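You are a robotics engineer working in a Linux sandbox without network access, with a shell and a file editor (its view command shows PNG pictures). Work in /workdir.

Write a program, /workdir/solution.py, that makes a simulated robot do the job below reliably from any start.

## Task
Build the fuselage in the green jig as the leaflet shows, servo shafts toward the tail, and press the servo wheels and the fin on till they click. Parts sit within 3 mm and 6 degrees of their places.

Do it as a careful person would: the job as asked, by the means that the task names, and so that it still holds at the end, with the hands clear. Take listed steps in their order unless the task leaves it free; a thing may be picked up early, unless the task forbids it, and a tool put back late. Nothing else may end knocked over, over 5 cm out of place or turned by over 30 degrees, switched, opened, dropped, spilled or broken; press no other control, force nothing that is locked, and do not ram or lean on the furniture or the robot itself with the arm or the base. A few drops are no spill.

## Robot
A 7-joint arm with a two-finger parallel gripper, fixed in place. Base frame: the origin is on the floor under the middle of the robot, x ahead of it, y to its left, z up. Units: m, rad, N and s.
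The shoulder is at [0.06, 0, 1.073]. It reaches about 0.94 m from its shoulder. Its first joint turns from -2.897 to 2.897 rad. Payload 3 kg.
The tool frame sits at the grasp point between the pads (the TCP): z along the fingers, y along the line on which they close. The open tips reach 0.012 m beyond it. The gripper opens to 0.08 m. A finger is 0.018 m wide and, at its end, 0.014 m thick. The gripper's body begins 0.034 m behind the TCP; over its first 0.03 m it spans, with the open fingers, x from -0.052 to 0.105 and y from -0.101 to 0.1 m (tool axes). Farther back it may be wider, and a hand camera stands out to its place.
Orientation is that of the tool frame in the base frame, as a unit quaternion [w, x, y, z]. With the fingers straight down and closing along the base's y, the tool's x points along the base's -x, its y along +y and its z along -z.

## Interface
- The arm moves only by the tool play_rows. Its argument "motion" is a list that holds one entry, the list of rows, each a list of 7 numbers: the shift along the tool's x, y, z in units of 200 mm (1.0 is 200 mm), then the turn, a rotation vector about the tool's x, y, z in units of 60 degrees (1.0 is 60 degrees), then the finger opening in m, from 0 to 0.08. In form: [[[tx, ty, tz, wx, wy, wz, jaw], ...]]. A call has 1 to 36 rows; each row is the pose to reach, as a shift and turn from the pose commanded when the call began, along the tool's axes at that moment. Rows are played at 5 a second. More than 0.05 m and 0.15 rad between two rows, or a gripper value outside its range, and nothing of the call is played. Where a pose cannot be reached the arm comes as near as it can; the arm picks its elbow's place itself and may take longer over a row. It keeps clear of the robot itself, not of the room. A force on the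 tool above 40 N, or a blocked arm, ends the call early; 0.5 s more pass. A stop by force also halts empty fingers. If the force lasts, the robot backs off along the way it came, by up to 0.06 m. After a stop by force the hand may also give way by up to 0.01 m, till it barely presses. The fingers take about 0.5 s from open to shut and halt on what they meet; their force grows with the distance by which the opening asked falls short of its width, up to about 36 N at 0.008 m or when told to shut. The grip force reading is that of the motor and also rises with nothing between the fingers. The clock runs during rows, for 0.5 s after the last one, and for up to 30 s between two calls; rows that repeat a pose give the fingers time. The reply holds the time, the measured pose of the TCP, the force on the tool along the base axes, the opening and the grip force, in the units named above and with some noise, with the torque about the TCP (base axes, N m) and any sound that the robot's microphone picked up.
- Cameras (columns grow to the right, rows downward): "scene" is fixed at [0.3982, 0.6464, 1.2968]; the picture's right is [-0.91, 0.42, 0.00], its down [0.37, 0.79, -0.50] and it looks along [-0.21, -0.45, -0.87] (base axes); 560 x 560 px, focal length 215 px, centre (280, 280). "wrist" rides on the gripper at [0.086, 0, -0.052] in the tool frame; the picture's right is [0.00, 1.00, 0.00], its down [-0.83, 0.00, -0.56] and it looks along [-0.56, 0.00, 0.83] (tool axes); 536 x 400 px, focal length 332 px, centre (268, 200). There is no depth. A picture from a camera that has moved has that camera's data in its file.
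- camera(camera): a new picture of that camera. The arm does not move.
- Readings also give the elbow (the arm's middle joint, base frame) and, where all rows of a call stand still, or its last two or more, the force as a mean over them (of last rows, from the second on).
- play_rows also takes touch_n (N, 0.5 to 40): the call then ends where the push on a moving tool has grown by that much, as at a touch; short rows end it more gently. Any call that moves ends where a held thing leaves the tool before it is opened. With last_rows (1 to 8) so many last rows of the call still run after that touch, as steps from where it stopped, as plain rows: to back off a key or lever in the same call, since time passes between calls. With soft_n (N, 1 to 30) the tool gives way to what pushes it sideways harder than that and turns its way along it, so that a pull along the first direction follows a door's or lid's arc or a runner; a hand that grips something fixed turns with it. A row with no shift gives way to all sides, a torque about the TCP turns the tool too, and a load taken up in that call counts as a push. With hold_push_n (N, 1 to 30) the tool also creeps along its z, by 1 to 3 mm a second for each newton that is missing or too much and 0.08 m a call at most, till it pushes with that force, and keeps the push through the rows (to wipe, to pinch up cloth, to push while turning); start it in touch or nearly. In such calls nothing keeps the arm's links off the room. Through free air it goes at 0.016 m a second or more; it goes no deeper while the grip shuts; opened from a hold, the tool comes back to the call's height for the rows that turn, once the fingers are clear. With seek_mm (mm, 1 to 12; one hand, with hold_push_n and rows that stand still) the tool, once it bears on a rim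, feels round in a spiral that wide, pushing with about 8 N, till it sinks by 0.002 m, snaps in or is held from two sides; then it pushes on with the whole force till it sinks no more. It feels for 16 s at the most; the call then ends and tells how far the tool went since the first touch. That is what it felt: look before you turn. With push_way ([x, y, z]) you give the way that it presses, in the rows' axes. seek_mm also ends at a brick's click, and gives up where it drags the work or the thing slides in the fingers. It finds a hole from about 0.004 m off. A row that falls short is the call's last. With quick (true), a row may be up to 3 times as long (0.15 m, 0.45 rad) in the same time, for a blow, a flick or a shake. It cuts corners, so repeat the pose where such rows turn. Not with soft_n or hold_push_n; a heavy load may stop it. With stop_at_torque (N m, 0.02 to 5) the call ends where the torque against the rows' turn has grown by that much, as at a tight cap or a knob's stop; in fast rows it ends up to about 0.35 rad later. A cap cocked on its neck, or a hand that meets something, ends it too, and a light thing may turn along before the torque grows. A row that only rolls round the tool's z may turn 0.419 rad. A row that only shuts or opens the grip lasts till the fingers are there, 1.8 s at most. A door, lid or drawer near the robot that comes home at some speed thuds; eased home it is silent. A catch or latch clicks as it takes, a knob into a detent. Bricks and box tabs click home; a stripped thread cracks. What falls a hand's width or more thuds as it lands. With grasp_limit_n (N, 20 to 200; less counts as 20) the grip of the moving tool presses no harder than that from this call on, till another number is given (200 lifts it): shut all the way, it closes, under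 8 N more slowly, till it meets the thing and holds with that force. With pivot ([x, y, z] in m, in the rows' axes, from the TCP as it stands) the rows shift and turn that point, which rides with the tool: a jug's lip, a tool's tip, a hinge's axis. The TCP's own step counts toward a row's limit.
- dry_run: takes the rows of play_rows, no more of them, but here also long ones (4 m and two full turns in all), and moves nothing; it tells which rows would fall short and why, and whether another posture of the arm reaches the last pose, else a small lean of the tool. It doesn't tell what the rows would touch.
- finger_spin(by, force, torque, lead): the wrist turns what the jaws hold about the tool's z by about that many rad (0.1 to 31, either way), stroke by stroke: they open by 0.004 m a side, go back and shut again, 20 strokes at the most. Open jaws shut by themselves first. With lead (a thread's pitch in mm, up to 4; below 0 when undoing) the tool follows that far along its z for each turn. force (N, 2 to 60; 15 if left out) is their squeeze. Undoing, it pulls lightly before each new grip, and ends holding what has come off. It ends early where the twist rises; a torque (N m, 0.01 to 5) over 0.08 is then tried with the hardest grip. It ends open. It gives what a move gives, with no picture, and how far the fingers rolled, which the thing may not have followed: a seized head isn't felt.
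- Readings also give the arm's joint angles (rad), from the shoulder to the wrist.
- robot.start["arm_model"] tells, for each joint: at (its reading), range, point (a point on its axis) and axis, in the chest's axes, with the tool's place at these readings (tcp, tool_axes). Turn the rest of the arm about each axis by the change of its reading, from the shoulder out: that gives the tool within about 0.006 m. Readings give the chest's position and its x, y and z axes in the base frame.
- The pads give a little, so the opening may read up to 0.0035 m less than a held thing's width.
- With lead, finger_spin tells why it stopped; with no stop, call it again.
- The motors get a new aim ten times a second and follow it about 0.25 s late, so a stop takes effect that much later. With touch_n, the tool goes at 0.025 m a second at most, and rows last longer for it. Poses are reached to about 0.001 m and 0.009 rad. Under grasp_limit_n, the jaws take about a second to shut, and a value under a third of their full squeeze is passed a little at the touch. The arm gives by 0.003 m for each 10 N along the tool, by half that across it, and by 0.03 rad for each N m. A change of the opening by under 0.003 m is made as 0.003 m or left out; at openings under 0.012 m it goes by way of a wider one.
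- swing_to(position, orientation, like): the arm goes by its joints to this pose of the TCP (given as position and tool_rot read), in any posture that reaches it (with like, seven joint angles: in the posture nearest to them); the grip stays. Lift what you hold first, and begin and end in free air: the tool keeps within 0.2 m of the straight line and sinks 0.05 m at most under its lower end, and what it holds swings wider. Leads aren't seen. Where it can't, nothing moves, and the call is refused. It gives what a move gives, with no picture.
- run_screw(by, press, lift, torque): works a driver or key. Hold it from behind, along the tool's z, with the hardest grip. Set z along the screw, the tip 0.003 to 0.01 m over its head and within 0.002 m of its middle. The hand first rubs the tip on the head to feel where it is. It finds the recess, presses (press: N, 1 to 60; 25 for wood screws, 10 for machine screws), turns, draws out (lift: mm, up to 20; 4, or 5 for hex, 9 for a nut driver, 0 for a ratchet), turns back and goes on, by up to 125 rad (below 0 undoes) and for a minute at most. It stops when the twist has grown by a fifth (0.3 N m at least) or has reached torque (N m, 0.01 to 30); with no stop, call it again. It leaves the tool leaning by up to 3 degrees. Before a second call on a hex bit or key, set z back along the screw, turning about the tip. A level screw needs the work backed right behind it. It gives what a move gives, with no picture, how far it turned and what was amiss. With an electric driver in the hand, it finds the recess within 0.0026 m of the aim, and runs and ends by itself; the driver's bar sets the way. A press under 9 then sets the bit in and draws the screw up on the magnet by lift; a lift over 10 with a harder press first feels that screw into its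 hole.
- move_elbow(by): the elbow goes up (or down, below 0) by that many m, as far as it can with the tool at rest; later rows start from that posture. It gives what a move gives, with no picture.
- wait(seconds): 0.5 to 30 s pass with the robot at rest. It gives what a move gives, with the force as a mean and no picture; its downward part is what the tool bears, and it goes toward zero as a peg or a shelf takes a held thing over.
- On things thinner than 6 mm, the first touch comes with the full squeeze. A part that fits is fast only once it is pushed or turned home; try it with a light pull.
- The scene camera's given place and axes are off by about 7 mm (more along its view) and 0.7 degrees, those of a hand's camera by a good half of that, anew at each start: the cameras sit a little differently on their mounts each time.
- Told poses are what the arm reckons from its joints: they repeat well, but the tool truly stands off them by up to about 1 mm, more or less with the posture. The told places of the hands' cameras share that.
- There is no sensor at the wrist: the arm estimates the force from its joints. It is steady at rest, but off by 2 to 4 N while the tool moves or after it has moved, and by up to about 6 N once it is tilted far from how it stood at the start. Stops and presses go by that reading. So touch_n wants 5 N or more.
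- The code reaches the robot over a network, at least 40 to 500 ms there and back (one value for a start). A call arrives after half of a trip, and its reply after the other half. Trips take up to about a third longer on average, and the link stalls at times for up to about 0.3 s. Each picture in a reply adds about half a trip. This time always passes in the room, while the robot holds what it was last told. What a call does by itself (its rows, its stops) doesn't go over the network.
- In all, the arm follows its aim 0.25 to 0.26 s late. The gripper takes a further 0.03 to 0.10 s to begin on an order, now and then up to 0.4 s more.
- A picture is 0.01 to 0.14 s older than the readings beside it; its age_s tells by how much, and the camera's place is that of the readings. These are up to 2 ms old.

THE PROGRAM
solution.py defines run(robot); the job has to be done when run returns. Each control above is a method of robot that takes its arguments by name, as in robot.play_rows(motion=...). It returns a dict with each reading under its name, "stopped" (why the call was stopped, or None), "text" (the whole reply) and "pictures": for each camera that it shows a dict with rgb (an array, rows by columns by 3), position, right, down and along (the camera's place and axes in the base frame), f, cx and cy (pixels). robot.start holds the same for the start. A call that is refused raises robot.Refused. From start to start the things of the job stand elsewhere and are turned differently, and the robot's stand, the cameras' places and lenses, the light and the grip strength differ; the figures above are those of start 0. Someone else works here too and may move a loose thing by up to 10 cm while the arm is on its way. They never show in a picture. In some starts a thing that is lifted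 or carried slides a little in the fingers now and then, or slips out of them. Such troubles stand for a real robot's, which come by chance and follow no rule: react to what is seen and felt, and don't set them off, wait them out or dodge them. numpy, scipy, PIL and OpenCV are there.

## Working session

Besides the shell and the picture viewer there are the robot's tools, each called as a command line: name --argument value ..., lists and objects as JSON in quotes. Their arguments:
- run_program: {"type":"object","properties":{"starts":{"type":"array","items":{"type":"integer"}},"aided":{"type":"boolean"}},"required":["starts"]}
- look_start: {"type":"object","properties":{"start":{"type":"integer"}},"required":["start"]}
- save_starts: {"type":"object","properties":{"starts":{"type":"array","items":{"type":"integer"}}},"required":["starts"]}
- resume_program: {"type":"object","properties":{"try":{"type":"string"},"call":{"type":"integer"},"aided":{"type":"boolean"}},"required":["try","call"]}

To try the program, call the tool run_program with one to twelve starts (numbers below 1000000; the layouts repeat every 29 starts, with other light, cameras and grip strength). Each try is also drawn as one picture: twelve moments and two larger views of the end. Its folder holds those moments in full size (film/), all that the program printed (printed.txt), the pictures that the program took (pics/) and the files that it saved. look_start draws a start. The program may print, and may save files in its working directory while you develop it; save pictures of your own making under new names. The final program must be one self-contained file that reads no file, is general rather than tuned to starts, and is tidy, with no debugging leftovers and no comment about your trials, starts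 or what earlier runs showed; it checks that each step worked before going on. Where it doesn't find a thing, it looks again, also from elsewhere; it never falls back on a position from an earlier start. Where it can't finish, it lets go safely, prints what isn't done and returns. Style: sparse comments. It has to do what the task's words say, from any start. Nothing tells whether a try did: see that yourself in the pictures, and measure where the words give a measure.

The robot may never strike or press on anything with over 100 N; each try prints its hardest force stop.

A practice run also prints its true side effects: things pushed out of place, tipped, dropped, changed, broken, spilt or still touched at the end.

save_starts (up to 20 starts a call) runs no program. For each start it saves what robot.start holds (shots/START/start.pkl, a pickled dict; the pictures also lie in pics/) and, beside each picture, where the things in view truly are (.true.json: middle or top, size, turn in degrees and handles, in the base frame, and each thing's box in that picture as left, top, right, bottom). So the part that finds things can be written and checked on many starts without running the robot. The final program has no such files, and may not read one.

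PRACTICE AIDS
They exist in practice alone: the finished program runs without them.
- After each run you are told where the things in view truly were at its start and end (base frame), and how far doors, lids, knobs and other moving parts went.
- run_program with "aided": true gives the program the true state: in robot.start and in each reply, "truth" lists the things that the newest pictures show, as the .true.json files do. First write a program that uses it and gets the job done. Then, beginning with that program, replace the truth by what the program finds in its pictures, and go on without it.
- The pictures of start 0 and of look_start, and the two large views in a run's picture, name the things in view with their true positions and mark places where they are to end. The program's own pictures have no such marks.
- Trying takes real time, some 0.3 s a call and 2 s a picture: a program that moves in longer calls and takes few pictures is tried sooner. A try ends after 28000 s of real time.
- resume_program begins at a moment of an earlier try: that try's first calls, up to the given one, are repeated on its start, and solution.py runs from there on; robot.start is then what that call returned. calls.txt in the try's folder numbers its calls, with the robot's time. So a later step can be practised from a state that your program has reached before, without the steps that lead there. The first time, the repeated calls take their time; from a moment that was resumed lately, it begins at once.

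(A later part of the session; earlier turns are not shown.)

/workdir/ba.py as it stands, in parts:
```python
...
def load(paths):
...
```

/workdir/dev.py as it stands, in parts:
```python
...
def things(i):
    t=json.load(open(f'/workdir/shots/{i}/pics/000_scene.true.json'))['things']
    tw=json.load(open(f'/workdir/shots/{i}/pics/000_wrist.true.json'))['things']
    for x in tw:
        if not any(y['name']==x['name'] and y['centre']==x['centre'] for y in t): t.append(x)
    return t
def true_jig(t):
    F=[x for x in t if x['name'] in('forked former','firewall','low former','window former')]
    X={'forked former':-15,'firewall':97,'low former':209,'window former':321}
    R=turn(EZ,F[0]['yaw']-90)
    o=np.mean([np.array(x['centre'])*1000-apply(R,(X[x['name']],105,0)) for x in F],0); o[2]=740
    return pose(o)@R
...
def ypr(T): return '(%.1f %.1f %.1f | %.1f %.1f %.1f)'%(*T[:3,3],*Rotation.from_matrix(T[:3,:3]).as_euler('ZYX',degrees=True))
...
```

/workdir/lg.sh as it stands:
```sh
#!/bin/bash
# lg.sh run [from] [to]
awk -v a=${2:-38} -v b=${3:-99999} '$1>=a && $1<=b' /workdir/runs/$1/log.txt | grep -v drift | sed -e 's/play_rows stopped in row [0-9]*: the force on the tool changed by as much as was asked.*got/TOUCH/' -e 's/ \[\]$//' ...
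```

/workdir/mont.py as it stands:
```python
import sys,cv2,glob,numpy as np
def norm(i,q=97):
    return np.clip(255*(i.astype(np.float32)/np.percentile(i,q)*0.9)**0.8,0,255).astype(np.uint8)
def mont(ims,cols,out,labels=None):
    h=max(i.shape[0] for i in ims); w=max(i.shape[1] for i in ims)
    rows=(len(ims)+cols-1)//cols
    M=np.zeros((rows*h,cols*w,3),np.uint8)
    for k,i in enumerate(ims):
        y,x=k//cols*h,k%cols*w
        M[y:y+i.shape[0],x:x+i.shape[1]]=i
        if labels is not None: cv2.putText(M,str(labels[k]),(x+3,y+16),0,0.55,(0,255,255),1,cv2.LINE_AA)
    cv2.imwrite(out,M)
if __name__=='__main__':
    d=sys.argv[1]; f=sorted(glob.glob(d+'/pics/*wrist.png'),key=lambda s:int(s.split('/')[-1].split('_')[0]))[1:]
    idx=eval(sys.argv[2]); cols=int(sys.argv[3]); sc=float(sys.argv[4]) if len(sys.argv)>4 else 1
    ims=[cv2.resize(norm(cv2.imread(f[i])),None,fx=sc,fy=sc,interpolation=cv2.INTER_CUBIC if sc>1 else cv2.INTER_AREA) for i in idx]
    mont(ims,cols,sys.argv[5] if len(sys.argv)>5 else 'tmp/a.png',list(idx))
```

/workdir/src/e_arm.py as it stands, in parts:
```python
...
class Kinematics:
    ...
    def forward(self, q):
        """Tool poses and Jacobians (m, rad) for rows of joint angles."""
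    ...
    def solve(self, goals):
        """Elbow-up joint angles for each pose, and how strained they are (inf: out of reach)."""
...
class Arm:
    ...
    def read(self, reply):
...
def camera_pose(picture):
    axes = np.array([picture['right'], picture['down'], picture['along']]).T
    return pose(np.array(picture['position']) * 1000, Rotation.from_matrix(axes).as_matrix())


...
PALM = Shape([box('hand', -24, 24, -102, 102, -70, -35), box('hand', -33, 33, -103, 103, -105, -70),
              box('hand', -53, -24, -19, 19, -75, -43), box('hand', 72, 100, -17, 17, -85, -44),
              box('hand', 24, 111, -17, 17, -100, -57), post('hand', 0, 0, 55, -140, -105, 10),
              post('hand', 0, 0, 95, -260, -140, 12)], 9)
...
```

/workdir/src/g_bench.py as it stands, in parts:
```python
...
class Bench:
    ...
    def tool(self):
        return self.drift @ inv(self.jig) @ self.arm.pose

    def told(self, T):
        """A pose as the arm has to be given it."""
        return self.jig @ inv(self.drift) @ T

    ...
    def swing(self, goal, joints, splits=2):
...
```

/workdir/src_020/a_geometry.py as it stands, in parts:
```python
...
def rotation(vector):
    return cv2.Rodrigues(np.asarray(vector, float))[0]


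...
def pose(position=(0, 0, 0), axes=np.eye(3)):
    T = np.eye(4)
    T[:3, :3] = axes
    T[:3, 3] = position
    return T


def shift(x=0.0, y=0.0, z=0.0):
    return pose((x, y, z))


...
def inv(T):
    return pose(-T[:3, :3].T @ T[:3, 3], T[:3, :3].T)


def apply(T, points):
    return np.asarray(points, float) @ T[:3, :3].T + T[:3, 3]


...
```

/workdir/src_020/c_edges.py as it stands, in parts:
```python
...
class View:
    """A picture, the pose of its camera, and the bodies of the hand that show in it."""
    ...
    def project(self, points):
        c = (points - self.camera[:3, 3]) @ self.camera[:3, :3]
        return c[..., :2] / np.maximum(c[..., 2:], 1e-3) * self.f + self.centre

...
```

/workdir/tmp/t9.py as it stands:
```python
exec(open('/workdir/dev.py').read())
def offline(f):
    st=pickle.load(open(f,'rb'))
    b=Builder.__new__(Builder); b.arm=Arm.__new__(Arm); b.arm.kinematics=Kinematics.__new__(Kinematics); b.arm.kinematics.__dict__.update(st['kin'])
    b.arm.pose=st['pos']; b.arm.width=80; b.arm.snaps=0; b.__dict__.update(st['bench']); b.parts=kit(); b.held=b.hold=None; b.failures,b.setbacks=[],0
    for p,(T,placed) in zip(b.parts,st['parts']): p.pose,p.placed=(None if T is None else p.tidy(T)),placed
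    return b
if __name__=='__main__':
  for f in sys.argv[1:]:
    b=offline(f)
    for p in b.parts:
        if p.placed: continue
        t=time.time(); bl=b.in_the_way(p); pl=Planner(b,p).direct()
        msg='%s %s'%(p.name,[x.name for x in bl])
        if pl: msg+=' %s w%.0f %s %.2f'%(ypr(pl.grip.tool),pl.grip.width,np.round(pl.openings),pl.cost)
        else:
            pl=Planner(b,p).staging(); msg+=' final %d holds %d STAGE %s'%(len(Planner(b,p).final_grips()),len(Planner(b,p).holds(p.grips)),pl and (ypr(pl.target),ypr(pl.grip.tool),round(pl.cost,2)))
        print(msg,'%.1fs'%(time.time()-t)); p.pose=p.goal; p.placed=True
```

View /workdir/tmp/a.png

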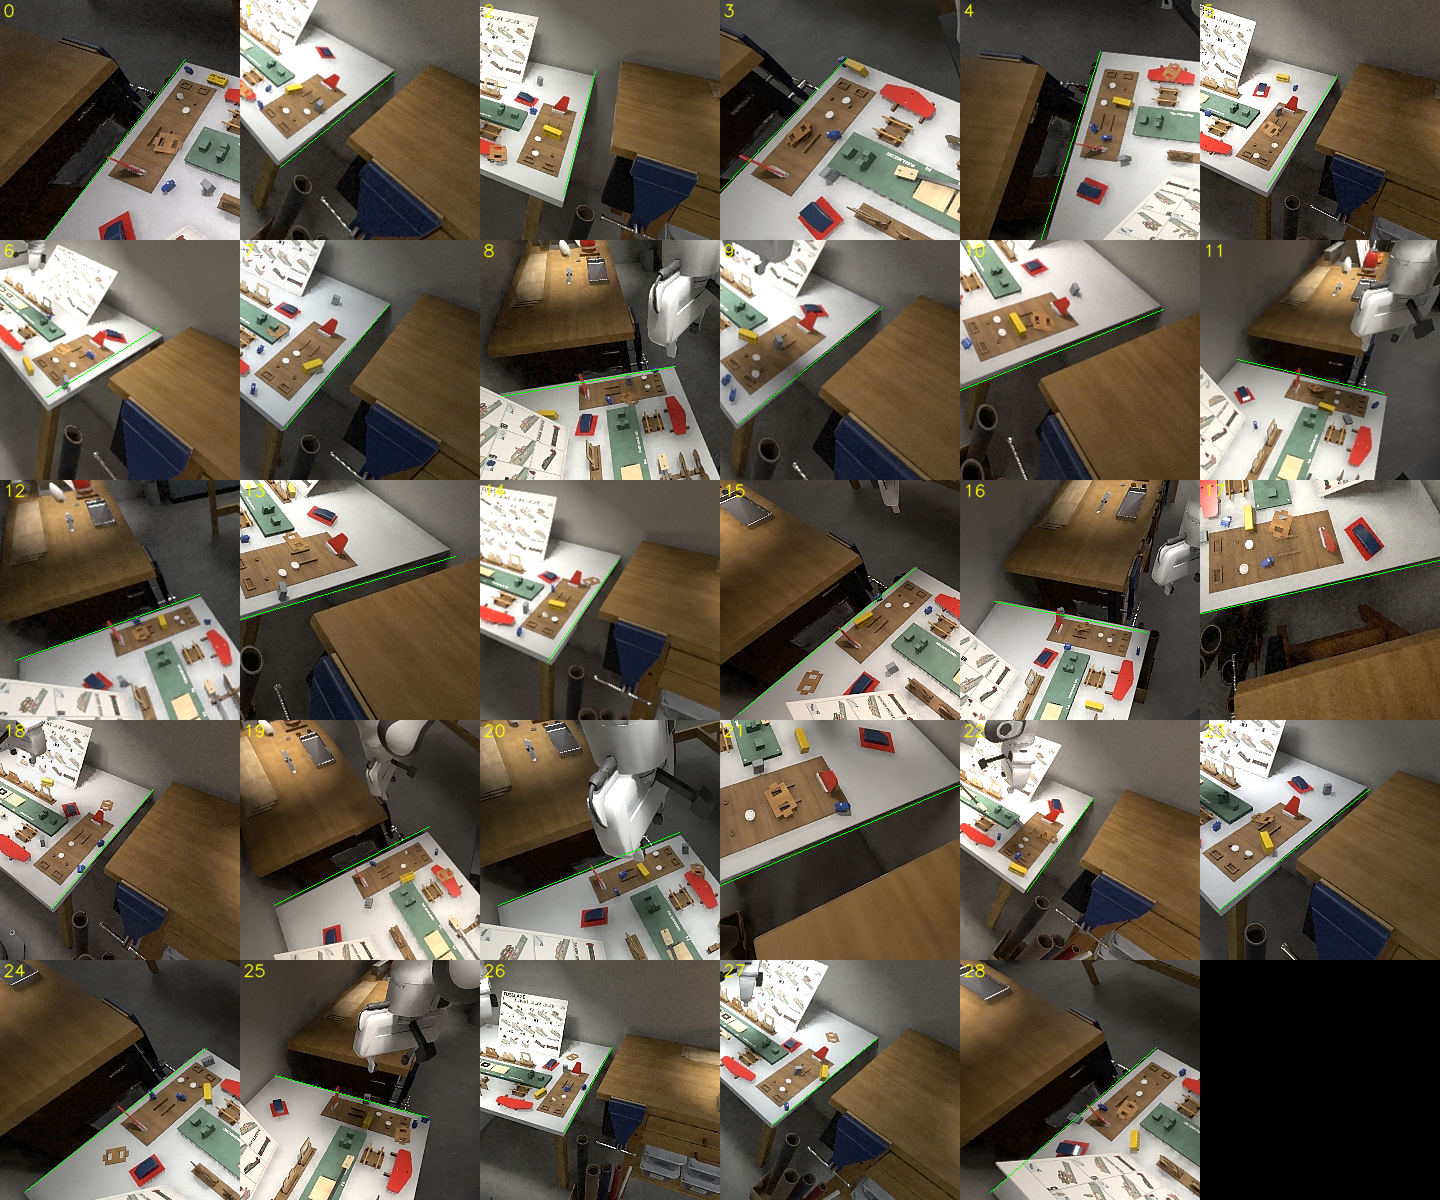

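```bash
cd /workdir && cat > tmp/w2.py <<'EOF'
exec(open('/workdir/dev.py').read())
V={};O={}
for i in range(0,29):
    st=pickle.load(open(f'shots/{i}/start.pkl','rb')); p=st['pictures']['scene']
    J=true_jig(things(i)); v=V[i]=View(p,inv(J)@camera_pose(p))
    c=v.project(np.array([750,50,50.])); O[i]=np.array([int(np.clip(c[0]-120,0,320)),int(np.clip(c[1]-120,0,320))])
obs={13:(74,134),10:(81,138),21:(35,215),0:(113,57),28:(140,75),24:(140,66),23:(99,131),9:(99,131),7:(111,132),1:(110,131),22:(118,140),2:(137,140),3:(66,40),4:(65,67)}
r=least_squares(lambda x: np.concatenate([V[i].project(x)-O[i]-o for i,o in obs.items()]),[800,-100,150.],loss='soft_l1')
print(r.x, r.fun.round(0))
x,y,z=r.x
ims=[];lab=[]
for i in (0,2,4,6,8,13,17,21,26,28,12,23):
    v=V[i]; s=2
    im=cv2.resize(norm(v.rgb[...,::-1]),None,fx=s,fy=s)
    def L(a,b,c):
        q=v.project(np.array([a,b],float))*s; cv2.line(im,tuple(q[0].round().astype(int)),tuple(q[1].round().astype(int)),c,1)
    L((697,-255,0),(697,455,0),(0,255,0)); L((697,-255,0),(-212,-255,0),(0,255,0)); L((x,y,z),(x,500,z),(0,0,255)); L((x,y,z),(x+300,y,z),(0,0,255))
    c=v.project(np.array([750,50,50.]))*s; X=int(np.clip(c[0]-180,0,760)); Y=int(np.clip(c[1]-180,0,760))
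    ims.append(im[Y:Y+360,X:X+360]); lab.append(str(i))
mont(ims,4,'tmp/a.png',lab)
EOF
python3 tmp/w2.py
```

```text
[ 774.72730929 -108.11763804  128.71628179] [ -0.  -1.   0.   1.   1.  -2.  -0.  -1.   0.  -5.   1.  -1.  -5.   6.
   2.  10.  -0.   9.  -1.   7.   4.  -4.  -7.  -3. -35.   8.  10.  -4.]
```

View /workdir/tmp/a.png

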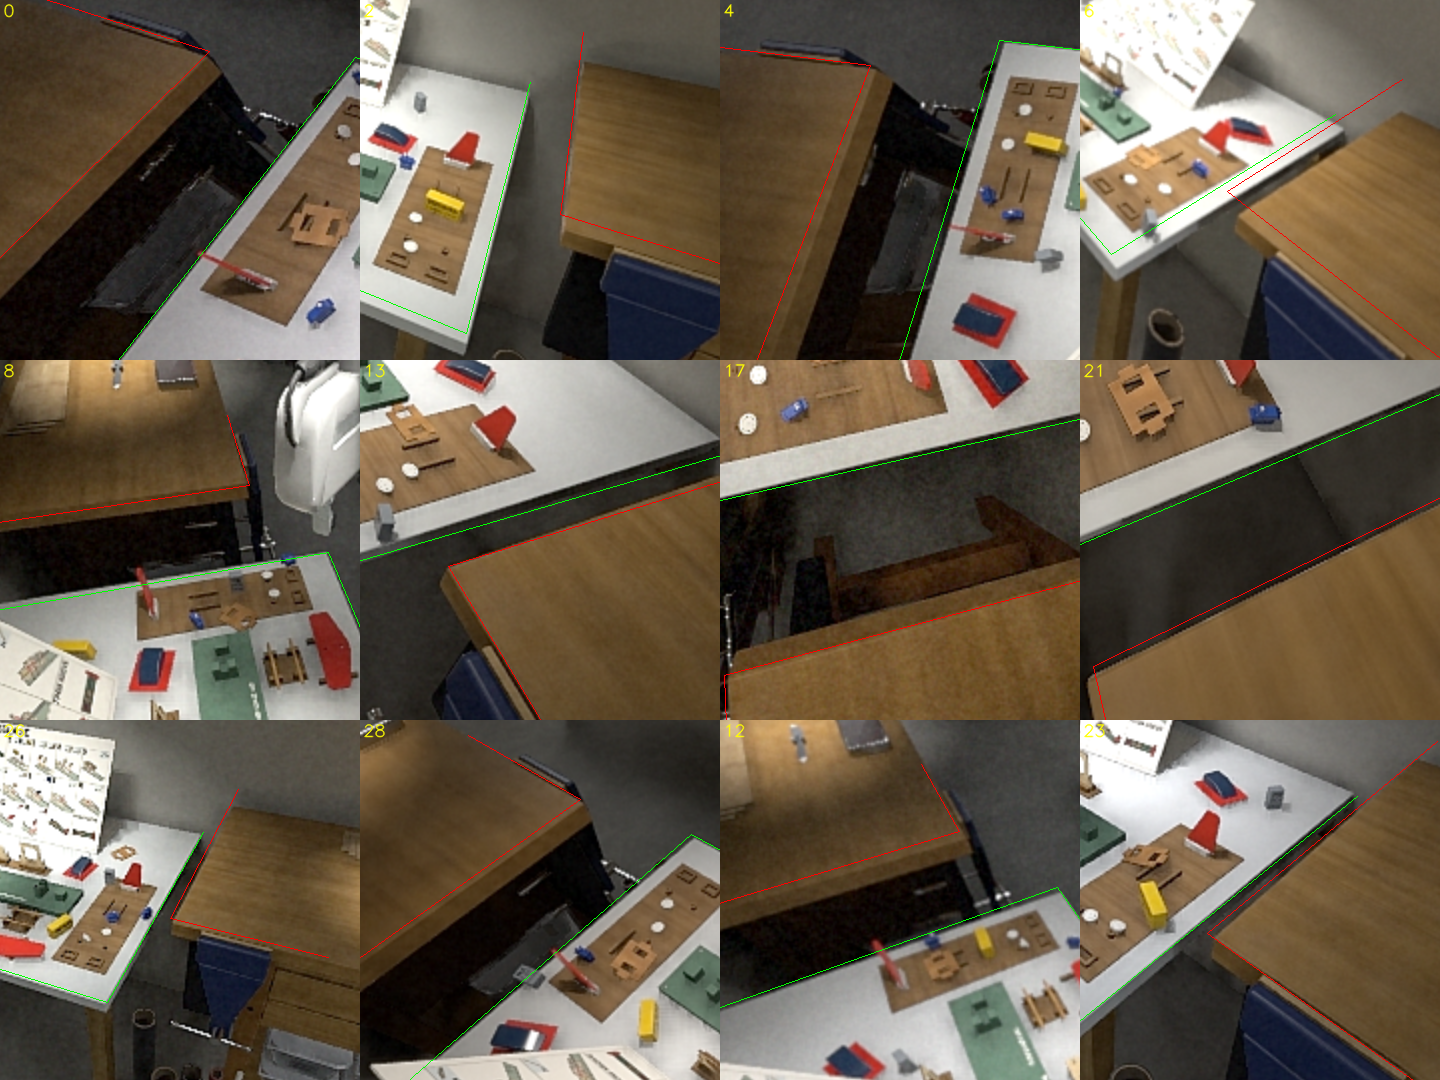

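```bash
cd /workdir && cat > tmp/w3.py <<'EOF'
exec(open('/workdir/tmp/t9.py').read().split("if __name__")[0])
np.set_printoptions(suppress=True,precision=3)
b=offline('runs/023_start76/state0537.pkl')
def P(x,y,z,a,bb,c): return pose((x,y,z),Rotation.from_euler('ZYX',(a,bb,c),degrees=True).as_matrix())
S=P(686,-95.5,5.9,128.2,0,90)
for g in (P(0,10.3,7.4,90,40,180),P(0,9.6,2.2,-90,-60,180)):
    T=S@g
    for h in (0,30,60,90):
        c=apply(shift(z=h)@T,PALM.cloud); m=(c[:,0]>775)&(c[:,2]<129)
        print(h,T[:3,2],m.sum(), c[m].min(0) if m.any() else '', c[m].max(0) if m.any() else '')
k=b.arm.kinematics
print(k.rest); print(k.point.round(0)); print(k.axis.round(2)); print(k.tool[:3,3]); print(k.limits)
EOF
python3 tmp/w3.py; W=200 ./lg.sh 023_start75 658 760 | head -40;  W=200 ./lg.sh 023_start70 627 700 | head -20
```

```text
0 [-0.602 -0.474 -0.643] 628 [ 775.299 -154.501   20.312] [920.451 106.329 128.292]
30 [-0.602 -0.474 -0.643] 454 [ 775.299 -154.501   50.312] [894.263  84.086 128.894]
60 [-0.602 -0.474 -0.643] 262 [ 775.411 -154.501   80.312] [867.146  60.735 128.627]
90 [-0.602 -0.474 -0.643] 38 [ 775.49  -154.501  110.312] [835.556  29.296 128.728]
0 [-0.393 -0.309 -0.866] 354 [ 775.013 -154.85     3.605] [840.8    40.529 127.878]
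30 [-0.393 -0.309 -0.866] 232 [ 775.013 -154.85    33.605] [827.889  21.385 128.631]
60 [-0.393 -0.309 -0.866] 142 [ 775.089 -154.85    63.605] [811.389   8.258 128.07 ]
90 [-0.393 -0.309 -0.866] 58 [ 775.089 -153.192   93.605] [808.009   5.599 128.863]
[-0.383 -0.543 -0.02   2.742 -0.014  0.944 -0.392]
[[  60.    0. 1073.]
 [  60.    0. 1073.]
 [ -92.   61. 1344.]
 [ -27.   33. 1386.]
 [ 305. -105. 1227.]
 [ 305. -105. 1227.]
 [ 386. -139. 1120.]]
[[ 0.    0.    1.  ]
 [ 0.37  0.93  0.  ]
 [-0.48  0.19  0.86]
 [ 0.39  0.92  0.01]
 [ 0.75 -0.31 -0.59]
 [ 0.38  0.92 -0.  ]
 [-0.   -0.   -1.  ]]
[ 385.772 -138.577 1020.2  ]
[[-2.862 -1.728 -2.862  0.105 -2.862 -0.576 -3.648]
 [ 2.862  1.728  2.862  3.037  2.862  3.124  2.077]]
658 ===== 10 servo clock 1175.30 cpu 135.92 real 1005.50
665 find servo (-34.9 175.4 5.9|30.5 .1 -90.0) .55 .56
665 aside servo (-80.0 39.9 17.0|180.0 0 -15.0) (0 -9.6 -.8|90.0 -60.0 180.0) 32 46.00 46.00 False 9.20
670 pre-grasp .67 .60 [-.2 0 -.5|.6 -.1 0]
672 !! play_rows TOUCH 
672 down True True 14.82 [.1, .4, .3] [-1.0 .1 -.3|0 -.1 -.1]
675 gripped 31.10 32 [1.4, 0, -.5] [-.4 .4 .3|.1 0 .3]
681 no low way
683 !! swing_to the force on the tool passed its limit at 40 N (the readings are from  
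683 TROUBLE the swing was stopped: the force on the tool passed its limit at 40 N (the readings are from after the stop); the commanded pose is now the measured one 
683 no low way
683 TROUBLE again no free way for the arm
683 no low way
683 TROUBLE again no free way for the arm
683 no low way
683 TROUBLE again no free way for the arm
684 !! play_rows the arm was blocked (forearm on something outside) 
686 !! play_rows the arm was blocked 
627 ===== 13 servo wheel clock 993.70 cpu 60.86 real 865.75
627 TROUBLE no place to look from 
628 ===== 13 servo wheel clock 994.80 cpu 60.95 real 866.36
628 TROUBLE no place to look from 
629 ===== 13 servo wheel clock 996.00 cpu 61.04 real 866.99
629 TROUBLE no place to look from 
630 ===== 13 servo wheel clock 997.10 cpu 61.12 real 867.46
630 TROUBLE no place to look from 
631 ===== 13 servo wheel clock 998.20 cpu 61.21 real 867.92
631 TROUBLE no place to look from 
632 ===== 13 servo wheel clock 999.40 cpu 61.29 real 868.38
632 TROUBLE no place to look from 
633 ===== 13 servo wheel clock 1000.50 cpu 61.38 real 868.93
633 TROUBLE no place to look from 
633 RESULT ['servo wheel', 'dowel', 'dowel', 'hatch', 'tailplane', 'fin']
```

```bash
cd /workdir && cat > tmp/w4.py <<'EOF'
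exec(open('/workdir/tmp/t9.py').read().split("if __name__")[0])
np.set_printoptions(suppress=True,precision=2)
b=offline('runs/023_start75/state0658.pkl')
def P(x,y,z,a,bb,c): return pose((x,y,z),Rotation.from_euler('ZYX',(a,bb,c),degrees=True).as_matrix())
k=b.arm.kinematics; B=inv(b.told(np.eye(4)))
print('shoulder',apply(B,k.point[0]))
def skel(q):
    R,p=np.eye(3),np.zeros(3); pts=[];ax=[]
    for axis,point,angle in zip(k.axis,k.point,q-k.rest):
        ax.append(B[:3,:3]@R@axis); pts.append(R@point+p); R=R@rotation(angle*axis); p=pts[-1]-R@point
    return apply(B,pts),np.array(ax)
g=P(0,-9.6,-.8,90,-60,180)
A=P(-34.9,175.4,5.9,30.5,0,-90)@g; Z=P(-80,39.9,17,180,0,-15)@g
for T in (A,shift(z=25)@A,shift(z=120)@A,shift(z=120)@Z,shift(z=25)@Z):
    q,s=k.solve(b.told(T)[None]); p,a=skel(q[0]); print(T[:3,3],T[:3,2],q[0],s,'elbow',p[3].round(),'wrist',p[4].round(),'ax6',a[5])
b=offline('runs/023_start70/state0627.pkl')
for p in b.parts[12:14]: print(ypr(p.pose))
EOF
python3 tmp/w4.py; grep -n "wheel" runs/023_start70/log.txt | head -8; ls runs/023_start75/film; tail -5 runs/023_start75/calls.txt
```

```text
shoulder [ 140.02 -462.44  333.69]
[-34.49 174.71  15.5 ] [ 0.25 -0.43 -0.87] [-0.47  1.15 -0.02  1.03 -0.09  1.48 -3.34] [0.] elbow [  42. -156.  389.] wrist [-64. 191. 238.] ax6 [-0.93 -0.35 -0.1 ]
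[-34.49 174.71  40.5 ] [ 0.25 -0.43 -0.87] [-0.47  1.09 -0.02  1.06 -0.09  1.5  -3.34] [0.] elbow [  43. -159.  406.] wrist [-64. 191. 263.] ax6 [-0.93 -0.35 -0.1 ]
[-34.49 174.71 135.5 ] [ 0.25 -0.43 -0.87] [-0.47  0.94 -0.02  1.09 -0.1   1.62 -3.35] [0.02] elbow [  47. -174.  454.] wrist [-65. 190. 358.] ax6 [-0.93 -0.34 -0.11]
[-80.    49.38 138.71] [-0.   -0.71 -0.71] [-0.49  0.74  0.03  1.48  0.21  1.68  0.27] [0.] elbow [  58. -201.  512.] wrist [-57. 136. 345.] ax6 [-0.96 -0.19  0.19]
[-80.    49.38  43.71] [-0.   -0.71 -0.71] [-0.5   0.91  0.04  1.45  0.2   1.54  0.24] [0.] elbow [  51. -176.  463.] wrist [-59. 135. 250.] ax6 [-0.97 -0.17  0.17]
(230.6 15.9 73.8 | -3.0 -1.0 -0.2)
(-196.0 261.9 -0.0 | -0.0 0.0 0.0)
30:36 find servo wheel (609.1 -111.1 4.0|66.0 -0.0 -0.0) 0.89 0.92
31:36 find servo wheel (-196.0 261.9 -0.0|-122.5 0.0 -0.0) 0.14 0.89
354:588 ===== 12 servo wheel clock 925.60 cpu 57.30 real 787.37
357:594 find servo wheel (609.1 -111.1 4.0|-42.3 0.0 -0.0) 0.88 0.92
358:594 plan servo wheel (230.5 17.0 74.0|0.0 0.0 0.0) (0.0 0.0 15.2|-30.0 0.0 180.0) 21 35.00 35.00 False 0.98
381:626 check servo wheel 0.76 0.86 [0.1 -1.1 -0.2|-0.3 -1.0 -3.0]
382:627 ===== 13 servo wheel clock 993.70 cpu 60.86 real 865.75
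384:628 ===== 13 servo wheel clock 994.80 cpu 60.95 real 866.36
00_0s.png
01_35s.png
02_88s.png
03_143s.png
04_201s.png
05_302s.png
06_425s.png
07_585s.png
08_809s.png
09_945s.png
10_1108s.png
11_1229s.png
682 1215.0 s play_rows
683 1219.6 s swing_to
684 1226.4 s play_rows
685 1227.7 s play_rows
686 1228.9 s play_rows
```

```bash
cd /workdir && cat runs/023_start75/printed.txt | tail -20 | cut -c1-250; sed -n 672,686p runs/023_start75/calls.txt
```

```text
    if not all(self.place(part) for part in self.parts):
           ~~~^^^^^^^^^^^^^^^^^^^^^^^^^^^^^^^^^^^^^^^^^
  File "solution.py", line 2271, in <genexpr>
    if not all(self.place(part) for part in self.parts):
               ~~~~~~~~~~^^^^^^
  File "solution.py", line 2258, in place
    self.attempt(self.advance, part)
    ~~~~~~~~~~~~^^^^^^^^^^^^^^^^^^^^
  File "solution.py", line 2249, in attempt
    self.let_go()
    ~~~~~~~~~~~^^
  File "solution.py", line 2084, in let_go
    self.release(self.held_width + 14)
    ~~~~~~~~~~~~^^^^^^^^^^^^^^^^^^^^^^
  File "solution.py", line 2056, in release
    self.rise(30)
    ~~~~~~~~~^^^^
  File "solution.py", line 1419, in rise
    raise Trouble(f'the hand is caught: {self.arm.stopped}')
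<run_path>.Trouble: the hand is caught: stopped in row 1: the arm was blocked; the commanded pose is now the measured one
672 1204.7 s play_rows
673 1205.6 s play_rows
674 1207.0 s play_rows
675 1208.2 s wait
676 1209.8 s play_rows
677 1210.1 s dry_run
678 1210.3 s dry_run
679 1210.5 s dry_run
680 1210.7 s dry_run
681 1210.8 s dry_run
682 1215.0 s play_rows
683 1219.6 s swing_to
684 1226.4 s play_rows
685 1227.7 s play_rows
686 1228.9 s play_rows
```

View /workdir/runs/023_start75/film/11_1229s.png

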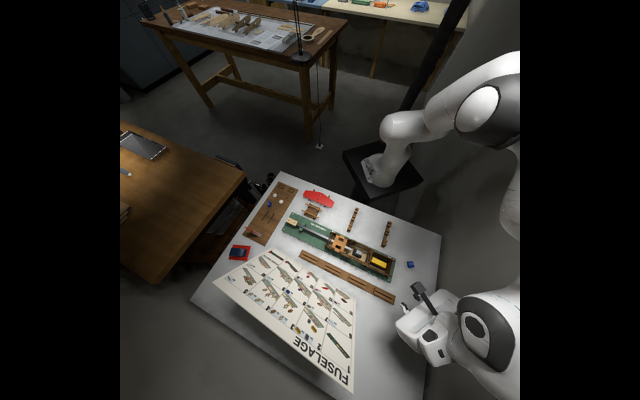

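```bash
cd /workdir
cat > solution.py <<'EOF'
exec(open('/workdir/tmp/t9.py').read().split("if __name__")[0])
np.set_printoptions(suppress=True,precision=2)
def run(robot):
    b=offline('/workdir/runs/023_start75/state0658.pkl'); k=b.arm.kinematics; B=inv(b.told(np.eye(4)))
    def P(x,y,z,a,bb,c): return pose((x,y,z),Rotation.from_euler('ZYX',(a,bb,c),degrees=True).as_matrix())
    def skel(q):
        R,p=np.eye(3),np.zeros(3); pts=[];ax=[]
        for axis,point,angle in zip(k.axis,k.point,q-k.rest):
            ax.append(B[:3,:3]@R@axis); pts.append(R@point+p); R=R@rotation(angle*axis); p=pts[-1]-R@point
        return apply(B,pts),np.array(ax)
    def show(l):
        p,a=skel(b.arm.joints); print(l,ypr(b.tool),b.arm.joints,'elbow',p[3].round(),'wrist',p[4].round(),'ax6',a[5],str(b.arm.stopped)[:60])
    b.arm.robot=robot; b.arm.read(robot.start); b.arm.aim=b.arm.pose; b.arm.jaw=0; show('start')
    g=P(0,-9.6,-.8,90,-60,180); Z=P(-80,39.9,17,180,0,-15)@g
    G=shift(z=b.tool[2,3]-Z[2,3])@Z
    q=k.solve(b.told(G)[None])[0][0]; print(q)
    q0=b.arm.joints.copy()
    for s in (0.15,0.3,0.45,0.6,0.8,1):
        qq=q0+s*(q-q0); b.arm.swing(k.forward(qq[None])[0][0],qq); print(qq); show(s)
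        if b.arm.stopped: break
EOF
```

```text
(no output)
```

resume_program --try "023_start75" --call 682

```text
start 75: the program ran to its end; ended at 1227 s after 6 calls; force stops 0; side effects: pod servo is still touched; picture: runs/026_start75/film.png
truly, at the start (base frame, m): forked former middle [0.571, -0.292, 0.781], turned -45.0 degrees; firewall middle [0.492, -0.371, 0.772], turned -45.0 degrees; low former middle [0.412, -0.45, 0.768], turned -45.0 degrees; window former middle [0.333, -0.53, 0.781], turned -45.0 degrees; nose hatch middle [0.202, -0.823, 0.754], turned -115.0 degrees; wing dowel middle [0.111, -0.433, 0.759], turned -45.0 degrees; wing dowel middle [0.139, -0.461, 0.759], turned -45.0 degrees; fuselage side middle [0.251, -0.162, 0.777], turned -135.0 degrees; fuselage side middle [0.278, -0.196, 0.777], turned -135.0 degrees; tail boom middle [0.373, -0.225, 0.764], turned 26.0 degrees; tailplane middle [0.065, -0.387, 0.754], turned -45.0 degrees; micro servo middle [0.029, -0.494, 0.746], turned -68.0 degrees; micro servo middle [0.016, -0.644, 0.76], turned -26.0 degrees; small battery middle [0.068, -0.545, 0.759], turned 43.0 degrees; receiver middle [-0.044, -0.465, 0.748], turned 50.0 degrees; servo plate middle [0.107, -0.623, 0.749], turned 106.0 degrees
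truly, at the end (base frame, m): forked former middle [0.359, -0.355, 0.782], turned -135.0 degrees; firewall middle [0.486, -0.228, 0.773], turned -135.0 degrees; window former middle [0.422, -0.292, 0.782], turned 45.0 degrees; nose hatch middle [0.202, -0.823, 0.754], turned -115.0 degrees; wing dowel middle [0.111, -0.433, 0.759], turned -45.0 degrees; wing dowel middle [0.139, -0.461, 0.759], turned -45.0 degrees; fuselage side middle [0.413, -0.345, 0.789], turned -135.0 degrees; fuselage side middle [0.368, -0.302, 0.789], turned -135.0 degrees; tail boom middle [0.253, -0.461, 0.79], turned -135.0 degrees; tailplane middle [0.065, -0.387, 0.754], turned -45.0 degrees; micro servo middle [0.571, -0.2, 0.866], turned 45.0 degrees; micro servo middle [0.016, -0.644, 0.76], turned -26.0 degrees; small battery middle [0.454, -0.261, 0.775], turned -135.0 degrees; receiver middle [0.39, -0.324, 0.78], turned -135.0 degrees; servo plate middle [0.327, -0.387, 0.801], turned -135.0 degrees; tail fin middle [0.14, -0.737, 0.785], turned -135.0 degrees
start (-35.8 174.8 128.9 | 121.1 29.7 -179.8) [-0.49  0.94  0.02  1.1  -0.13  1.61 -3.35] elbow [  51. -172.  453.] wrist [-65. 190. 352.] ax6 [-0.93 -0.35 -0.1 ] None
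[-0.49  0.76  0.03  1.48  0.21  1.66  0.26]
[-0.49  0.91  0.02  1.16 -0.08  1.61 -2.81]
0.15 (-42.4 156.9 127.8 | 86.4 28.1 165.7) [-0.48  0.91  0.    1.16 -0.07  1.61 -2.82] elbow [  50. -176.  462.] wrist [-64. 183. 350.] ax6 [-0.94 -0.33 -0.06] None
[-0.49  0.89  0.02  1.21 -0.03  1.62 -2.26]
0.3 (-49.5 138.1 125.8 | 53.5 20.5 153.2) [-0.48  0.89  0.01  1.22 -0.02  1.62 -2.28] elbow [  50. -180.  470.] wrist [-64. 175. 347.] ax6 [-0.95 -0.31 -0.01] None
[-0.49  0.86  0.03  1.27  0.02  1.63 -1.72]
0.45 (-56.1 120.3 125.5 | 24.2 7.4 145.1) [-0.49  0.86  0.01  1.26  0.03  1.64 -1.73] elbow [  52. -182.  477.] wrist [-62. 170. 345.] ax6 [-0.96 -0.29  0.04] None
[-0.49  0.83  0.03  1.33  0.07  1.64 -1.18]
0.6 (-63.2 100.4 125.6 | -1.9 -8.8 142.8) [-0.49  0.83  0.03  1.33  0.07  1.64 -1.19] elbow [  54. -187.  486.] wrist [-61. 161. 342.] ax6 [-0.96 -0.27  0.08] None
[-0.49  0.79  0.03  1.4   0.14  1.65 -0.46]
0.8 (-71.7 75.1 126.0 | -39.1 -31.3 151.3) [-0.49  0.8   0.02  1.4   0.14  1.65 -0.47] elbow [  55. -192.  496.] wrist [-59. 149. 338.] ax6 [-0.97 -0.23  0.13] None
[-0.49  0.76  0.03  1.48  0.21  1.66  0.26]
1 (-79.8 49.5 128.7 | -89.3 -45.0 179.5) [-0.48  0.76  0.02  1.48  0.22  1.66  0.25] elbow [  55. -199.  507.] wrist [-58. 135. 334.] ax6 [-0.97 -0.18  0.18] None
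```

```bash
cd /workdir && sed -i 's/for s in (0.15,0.3,0.45,0.6,0.8,1):/for s in (1,):/' solution.py && cat >> solution.py <<'EOF'
    print(robot.wait(seconds=0.5)['text'])
EOF
```

```text
(no output)
```

resume_program --try "023_start75" --call 682

```text
start 75: the program ran to its end; ended at 1222 s after 2 calls; force stops 1, the hardest at 40 N; side effects: pod servo is still touched; picture: runs/027_start75/film.png
truly, at the start (base frame, m): forked former middle [0.571, -0.292, 0.781], turned -45.0 degrees; firewall middle [0.492, -0.371, 0.772], turned -45.0 degrees; low former middle [0.412, -0.45, 0.768], turned -45.0 degrees; window former middle [0.333, -0.53, 0.781], turned -45.0 degrees; nose hatch middle [0.202, -0.823, 0.754], turned -115.0 degrees; wing dowel middle [0.111, -0.433, 0.759], turned -45.0 degrees; wing dowel middle [0.139, -0.461, 0.759], turned -45.0 degrees; fuselage side middle [0.251, -0.162, 0.777], turned -135.0 degrees; fuselage side middle [0.278, -0.196, 0.777], turned -135.0 degrees; tail boom middle [0.373, -0.225, 0.764], turned 26.0 degrees; tailplane middle [0.065, -0.387, 0.754], turned -45.0 degrees; micro servo middle [0.029, -0.494, 0.746], turned -68.0 degrees; micro servo middle [0.016, -0.644, 0.76], turned -26.0 degrees; small battery middle [0.068, -0.545, 0.759], turned 43.0 degrees; receiver middle [-0.044, -0.465, 0.748], turned 50.0 degrees; servo plate middle [0.107, -0.623, 0.749], turned 106.0 degrees
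truly, at the end (base frame, m): forked former middle [0.359, -0.355, 0.782], turned -135.0 degrees; firewall middle [0.486, -0.228, 0.773], turned -135.0 degrees; window former middle [0.422, -0.292, 0.782], turned 45.0 degrees; nose hatch middle [0.202, -0.823, 0.754], turned -115.0 degrees; wing dowel middle [0.111, -0.433, 0.759], turned -45.0 degrees; wing dowel middle [0.139, -0.461, 0.759], turned -45.0 degrees; fuselage side middle [0.413, -0.345, 0.789], turned -135.0 degrees; fuselage side middle [0.368, -0.302, 0.789], turned -135.0 degrees; tail boom middle [0.253, -0.461, 0.79], turned -135.0 degrees; tailplane middle [0.065, -0.387, 0.754], turned -45.0 degrees; micro servo middle [0.586, -0.248, 0.86], turned 103.0 degrees; micro servo middle [0.016, -0.644, 0.76], turned -26.0 degrees; small battery middle [0.454, -0.261, 0.775], turned -135.0 degrees; receiver middle [0.39, -0.324, 0.78], turned -135.0 degrees; servo plate middle [0.327, -0.387, 0.801], turned -135.0 degrees; tail fin middle [0.14, -0.737, 0.785], turned -135.0 degrees
start (-35.8 174.8 128.9 | 121.1 29.7 -179.8) [-0.49  0.94  0.02  1.1  -0.13  1.61 -3.35] elbow [  51. -172.  453.] wrist [-65. 190. 352.] ax6 [-0.93 -0.35 -0.1 ] None
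[-0.49  0.76  0.03  1.48  0.21  1.66  0.26]
[-0.49  0.76  0.03  1.48  0.21  1.66  0.26]
1 (-64.1 89.2 125.5 | -32.2 -23.7 -179.2) [-0.25  0.58 -0.13  1.77 -0.18  1.14 -0.49] elbow [  26. -250.  554.] wrist [-98.  58. 345.] ax6 [-0.83 -0.52 -0.2 ] the force on the tool passed its limit at 40 N (the readings
clock: 1222.2
position: [0.5938, -0.2466, 0.8646]
tool_rot: [-0.203, -0.111, 0.972, -0.03]
wrist_force: [1.2, -0.4, 0.6]
mean force: [1.15, -0.39, 0.64]
moment: [0.34, 0.05, -0.07]
width: 0.0311
grasp_force: 27.7
joint angles: [-0.248, 0.576, -0.133, 1.773, -0.183, 1.143, -0.492]
elbow: [0.2911, -0.07, 1.294]
the forearm leant on something, up to 10 N
chest position: [-0.0005, -0.0002, 1.0729]
chest axes: [[1.0, 0.0, 0.0004], [0.0, 1.0, 0.0001], [-0.0004, -0.0001, 1.0]]
stops so far: 1, the hardest at 40 N
```

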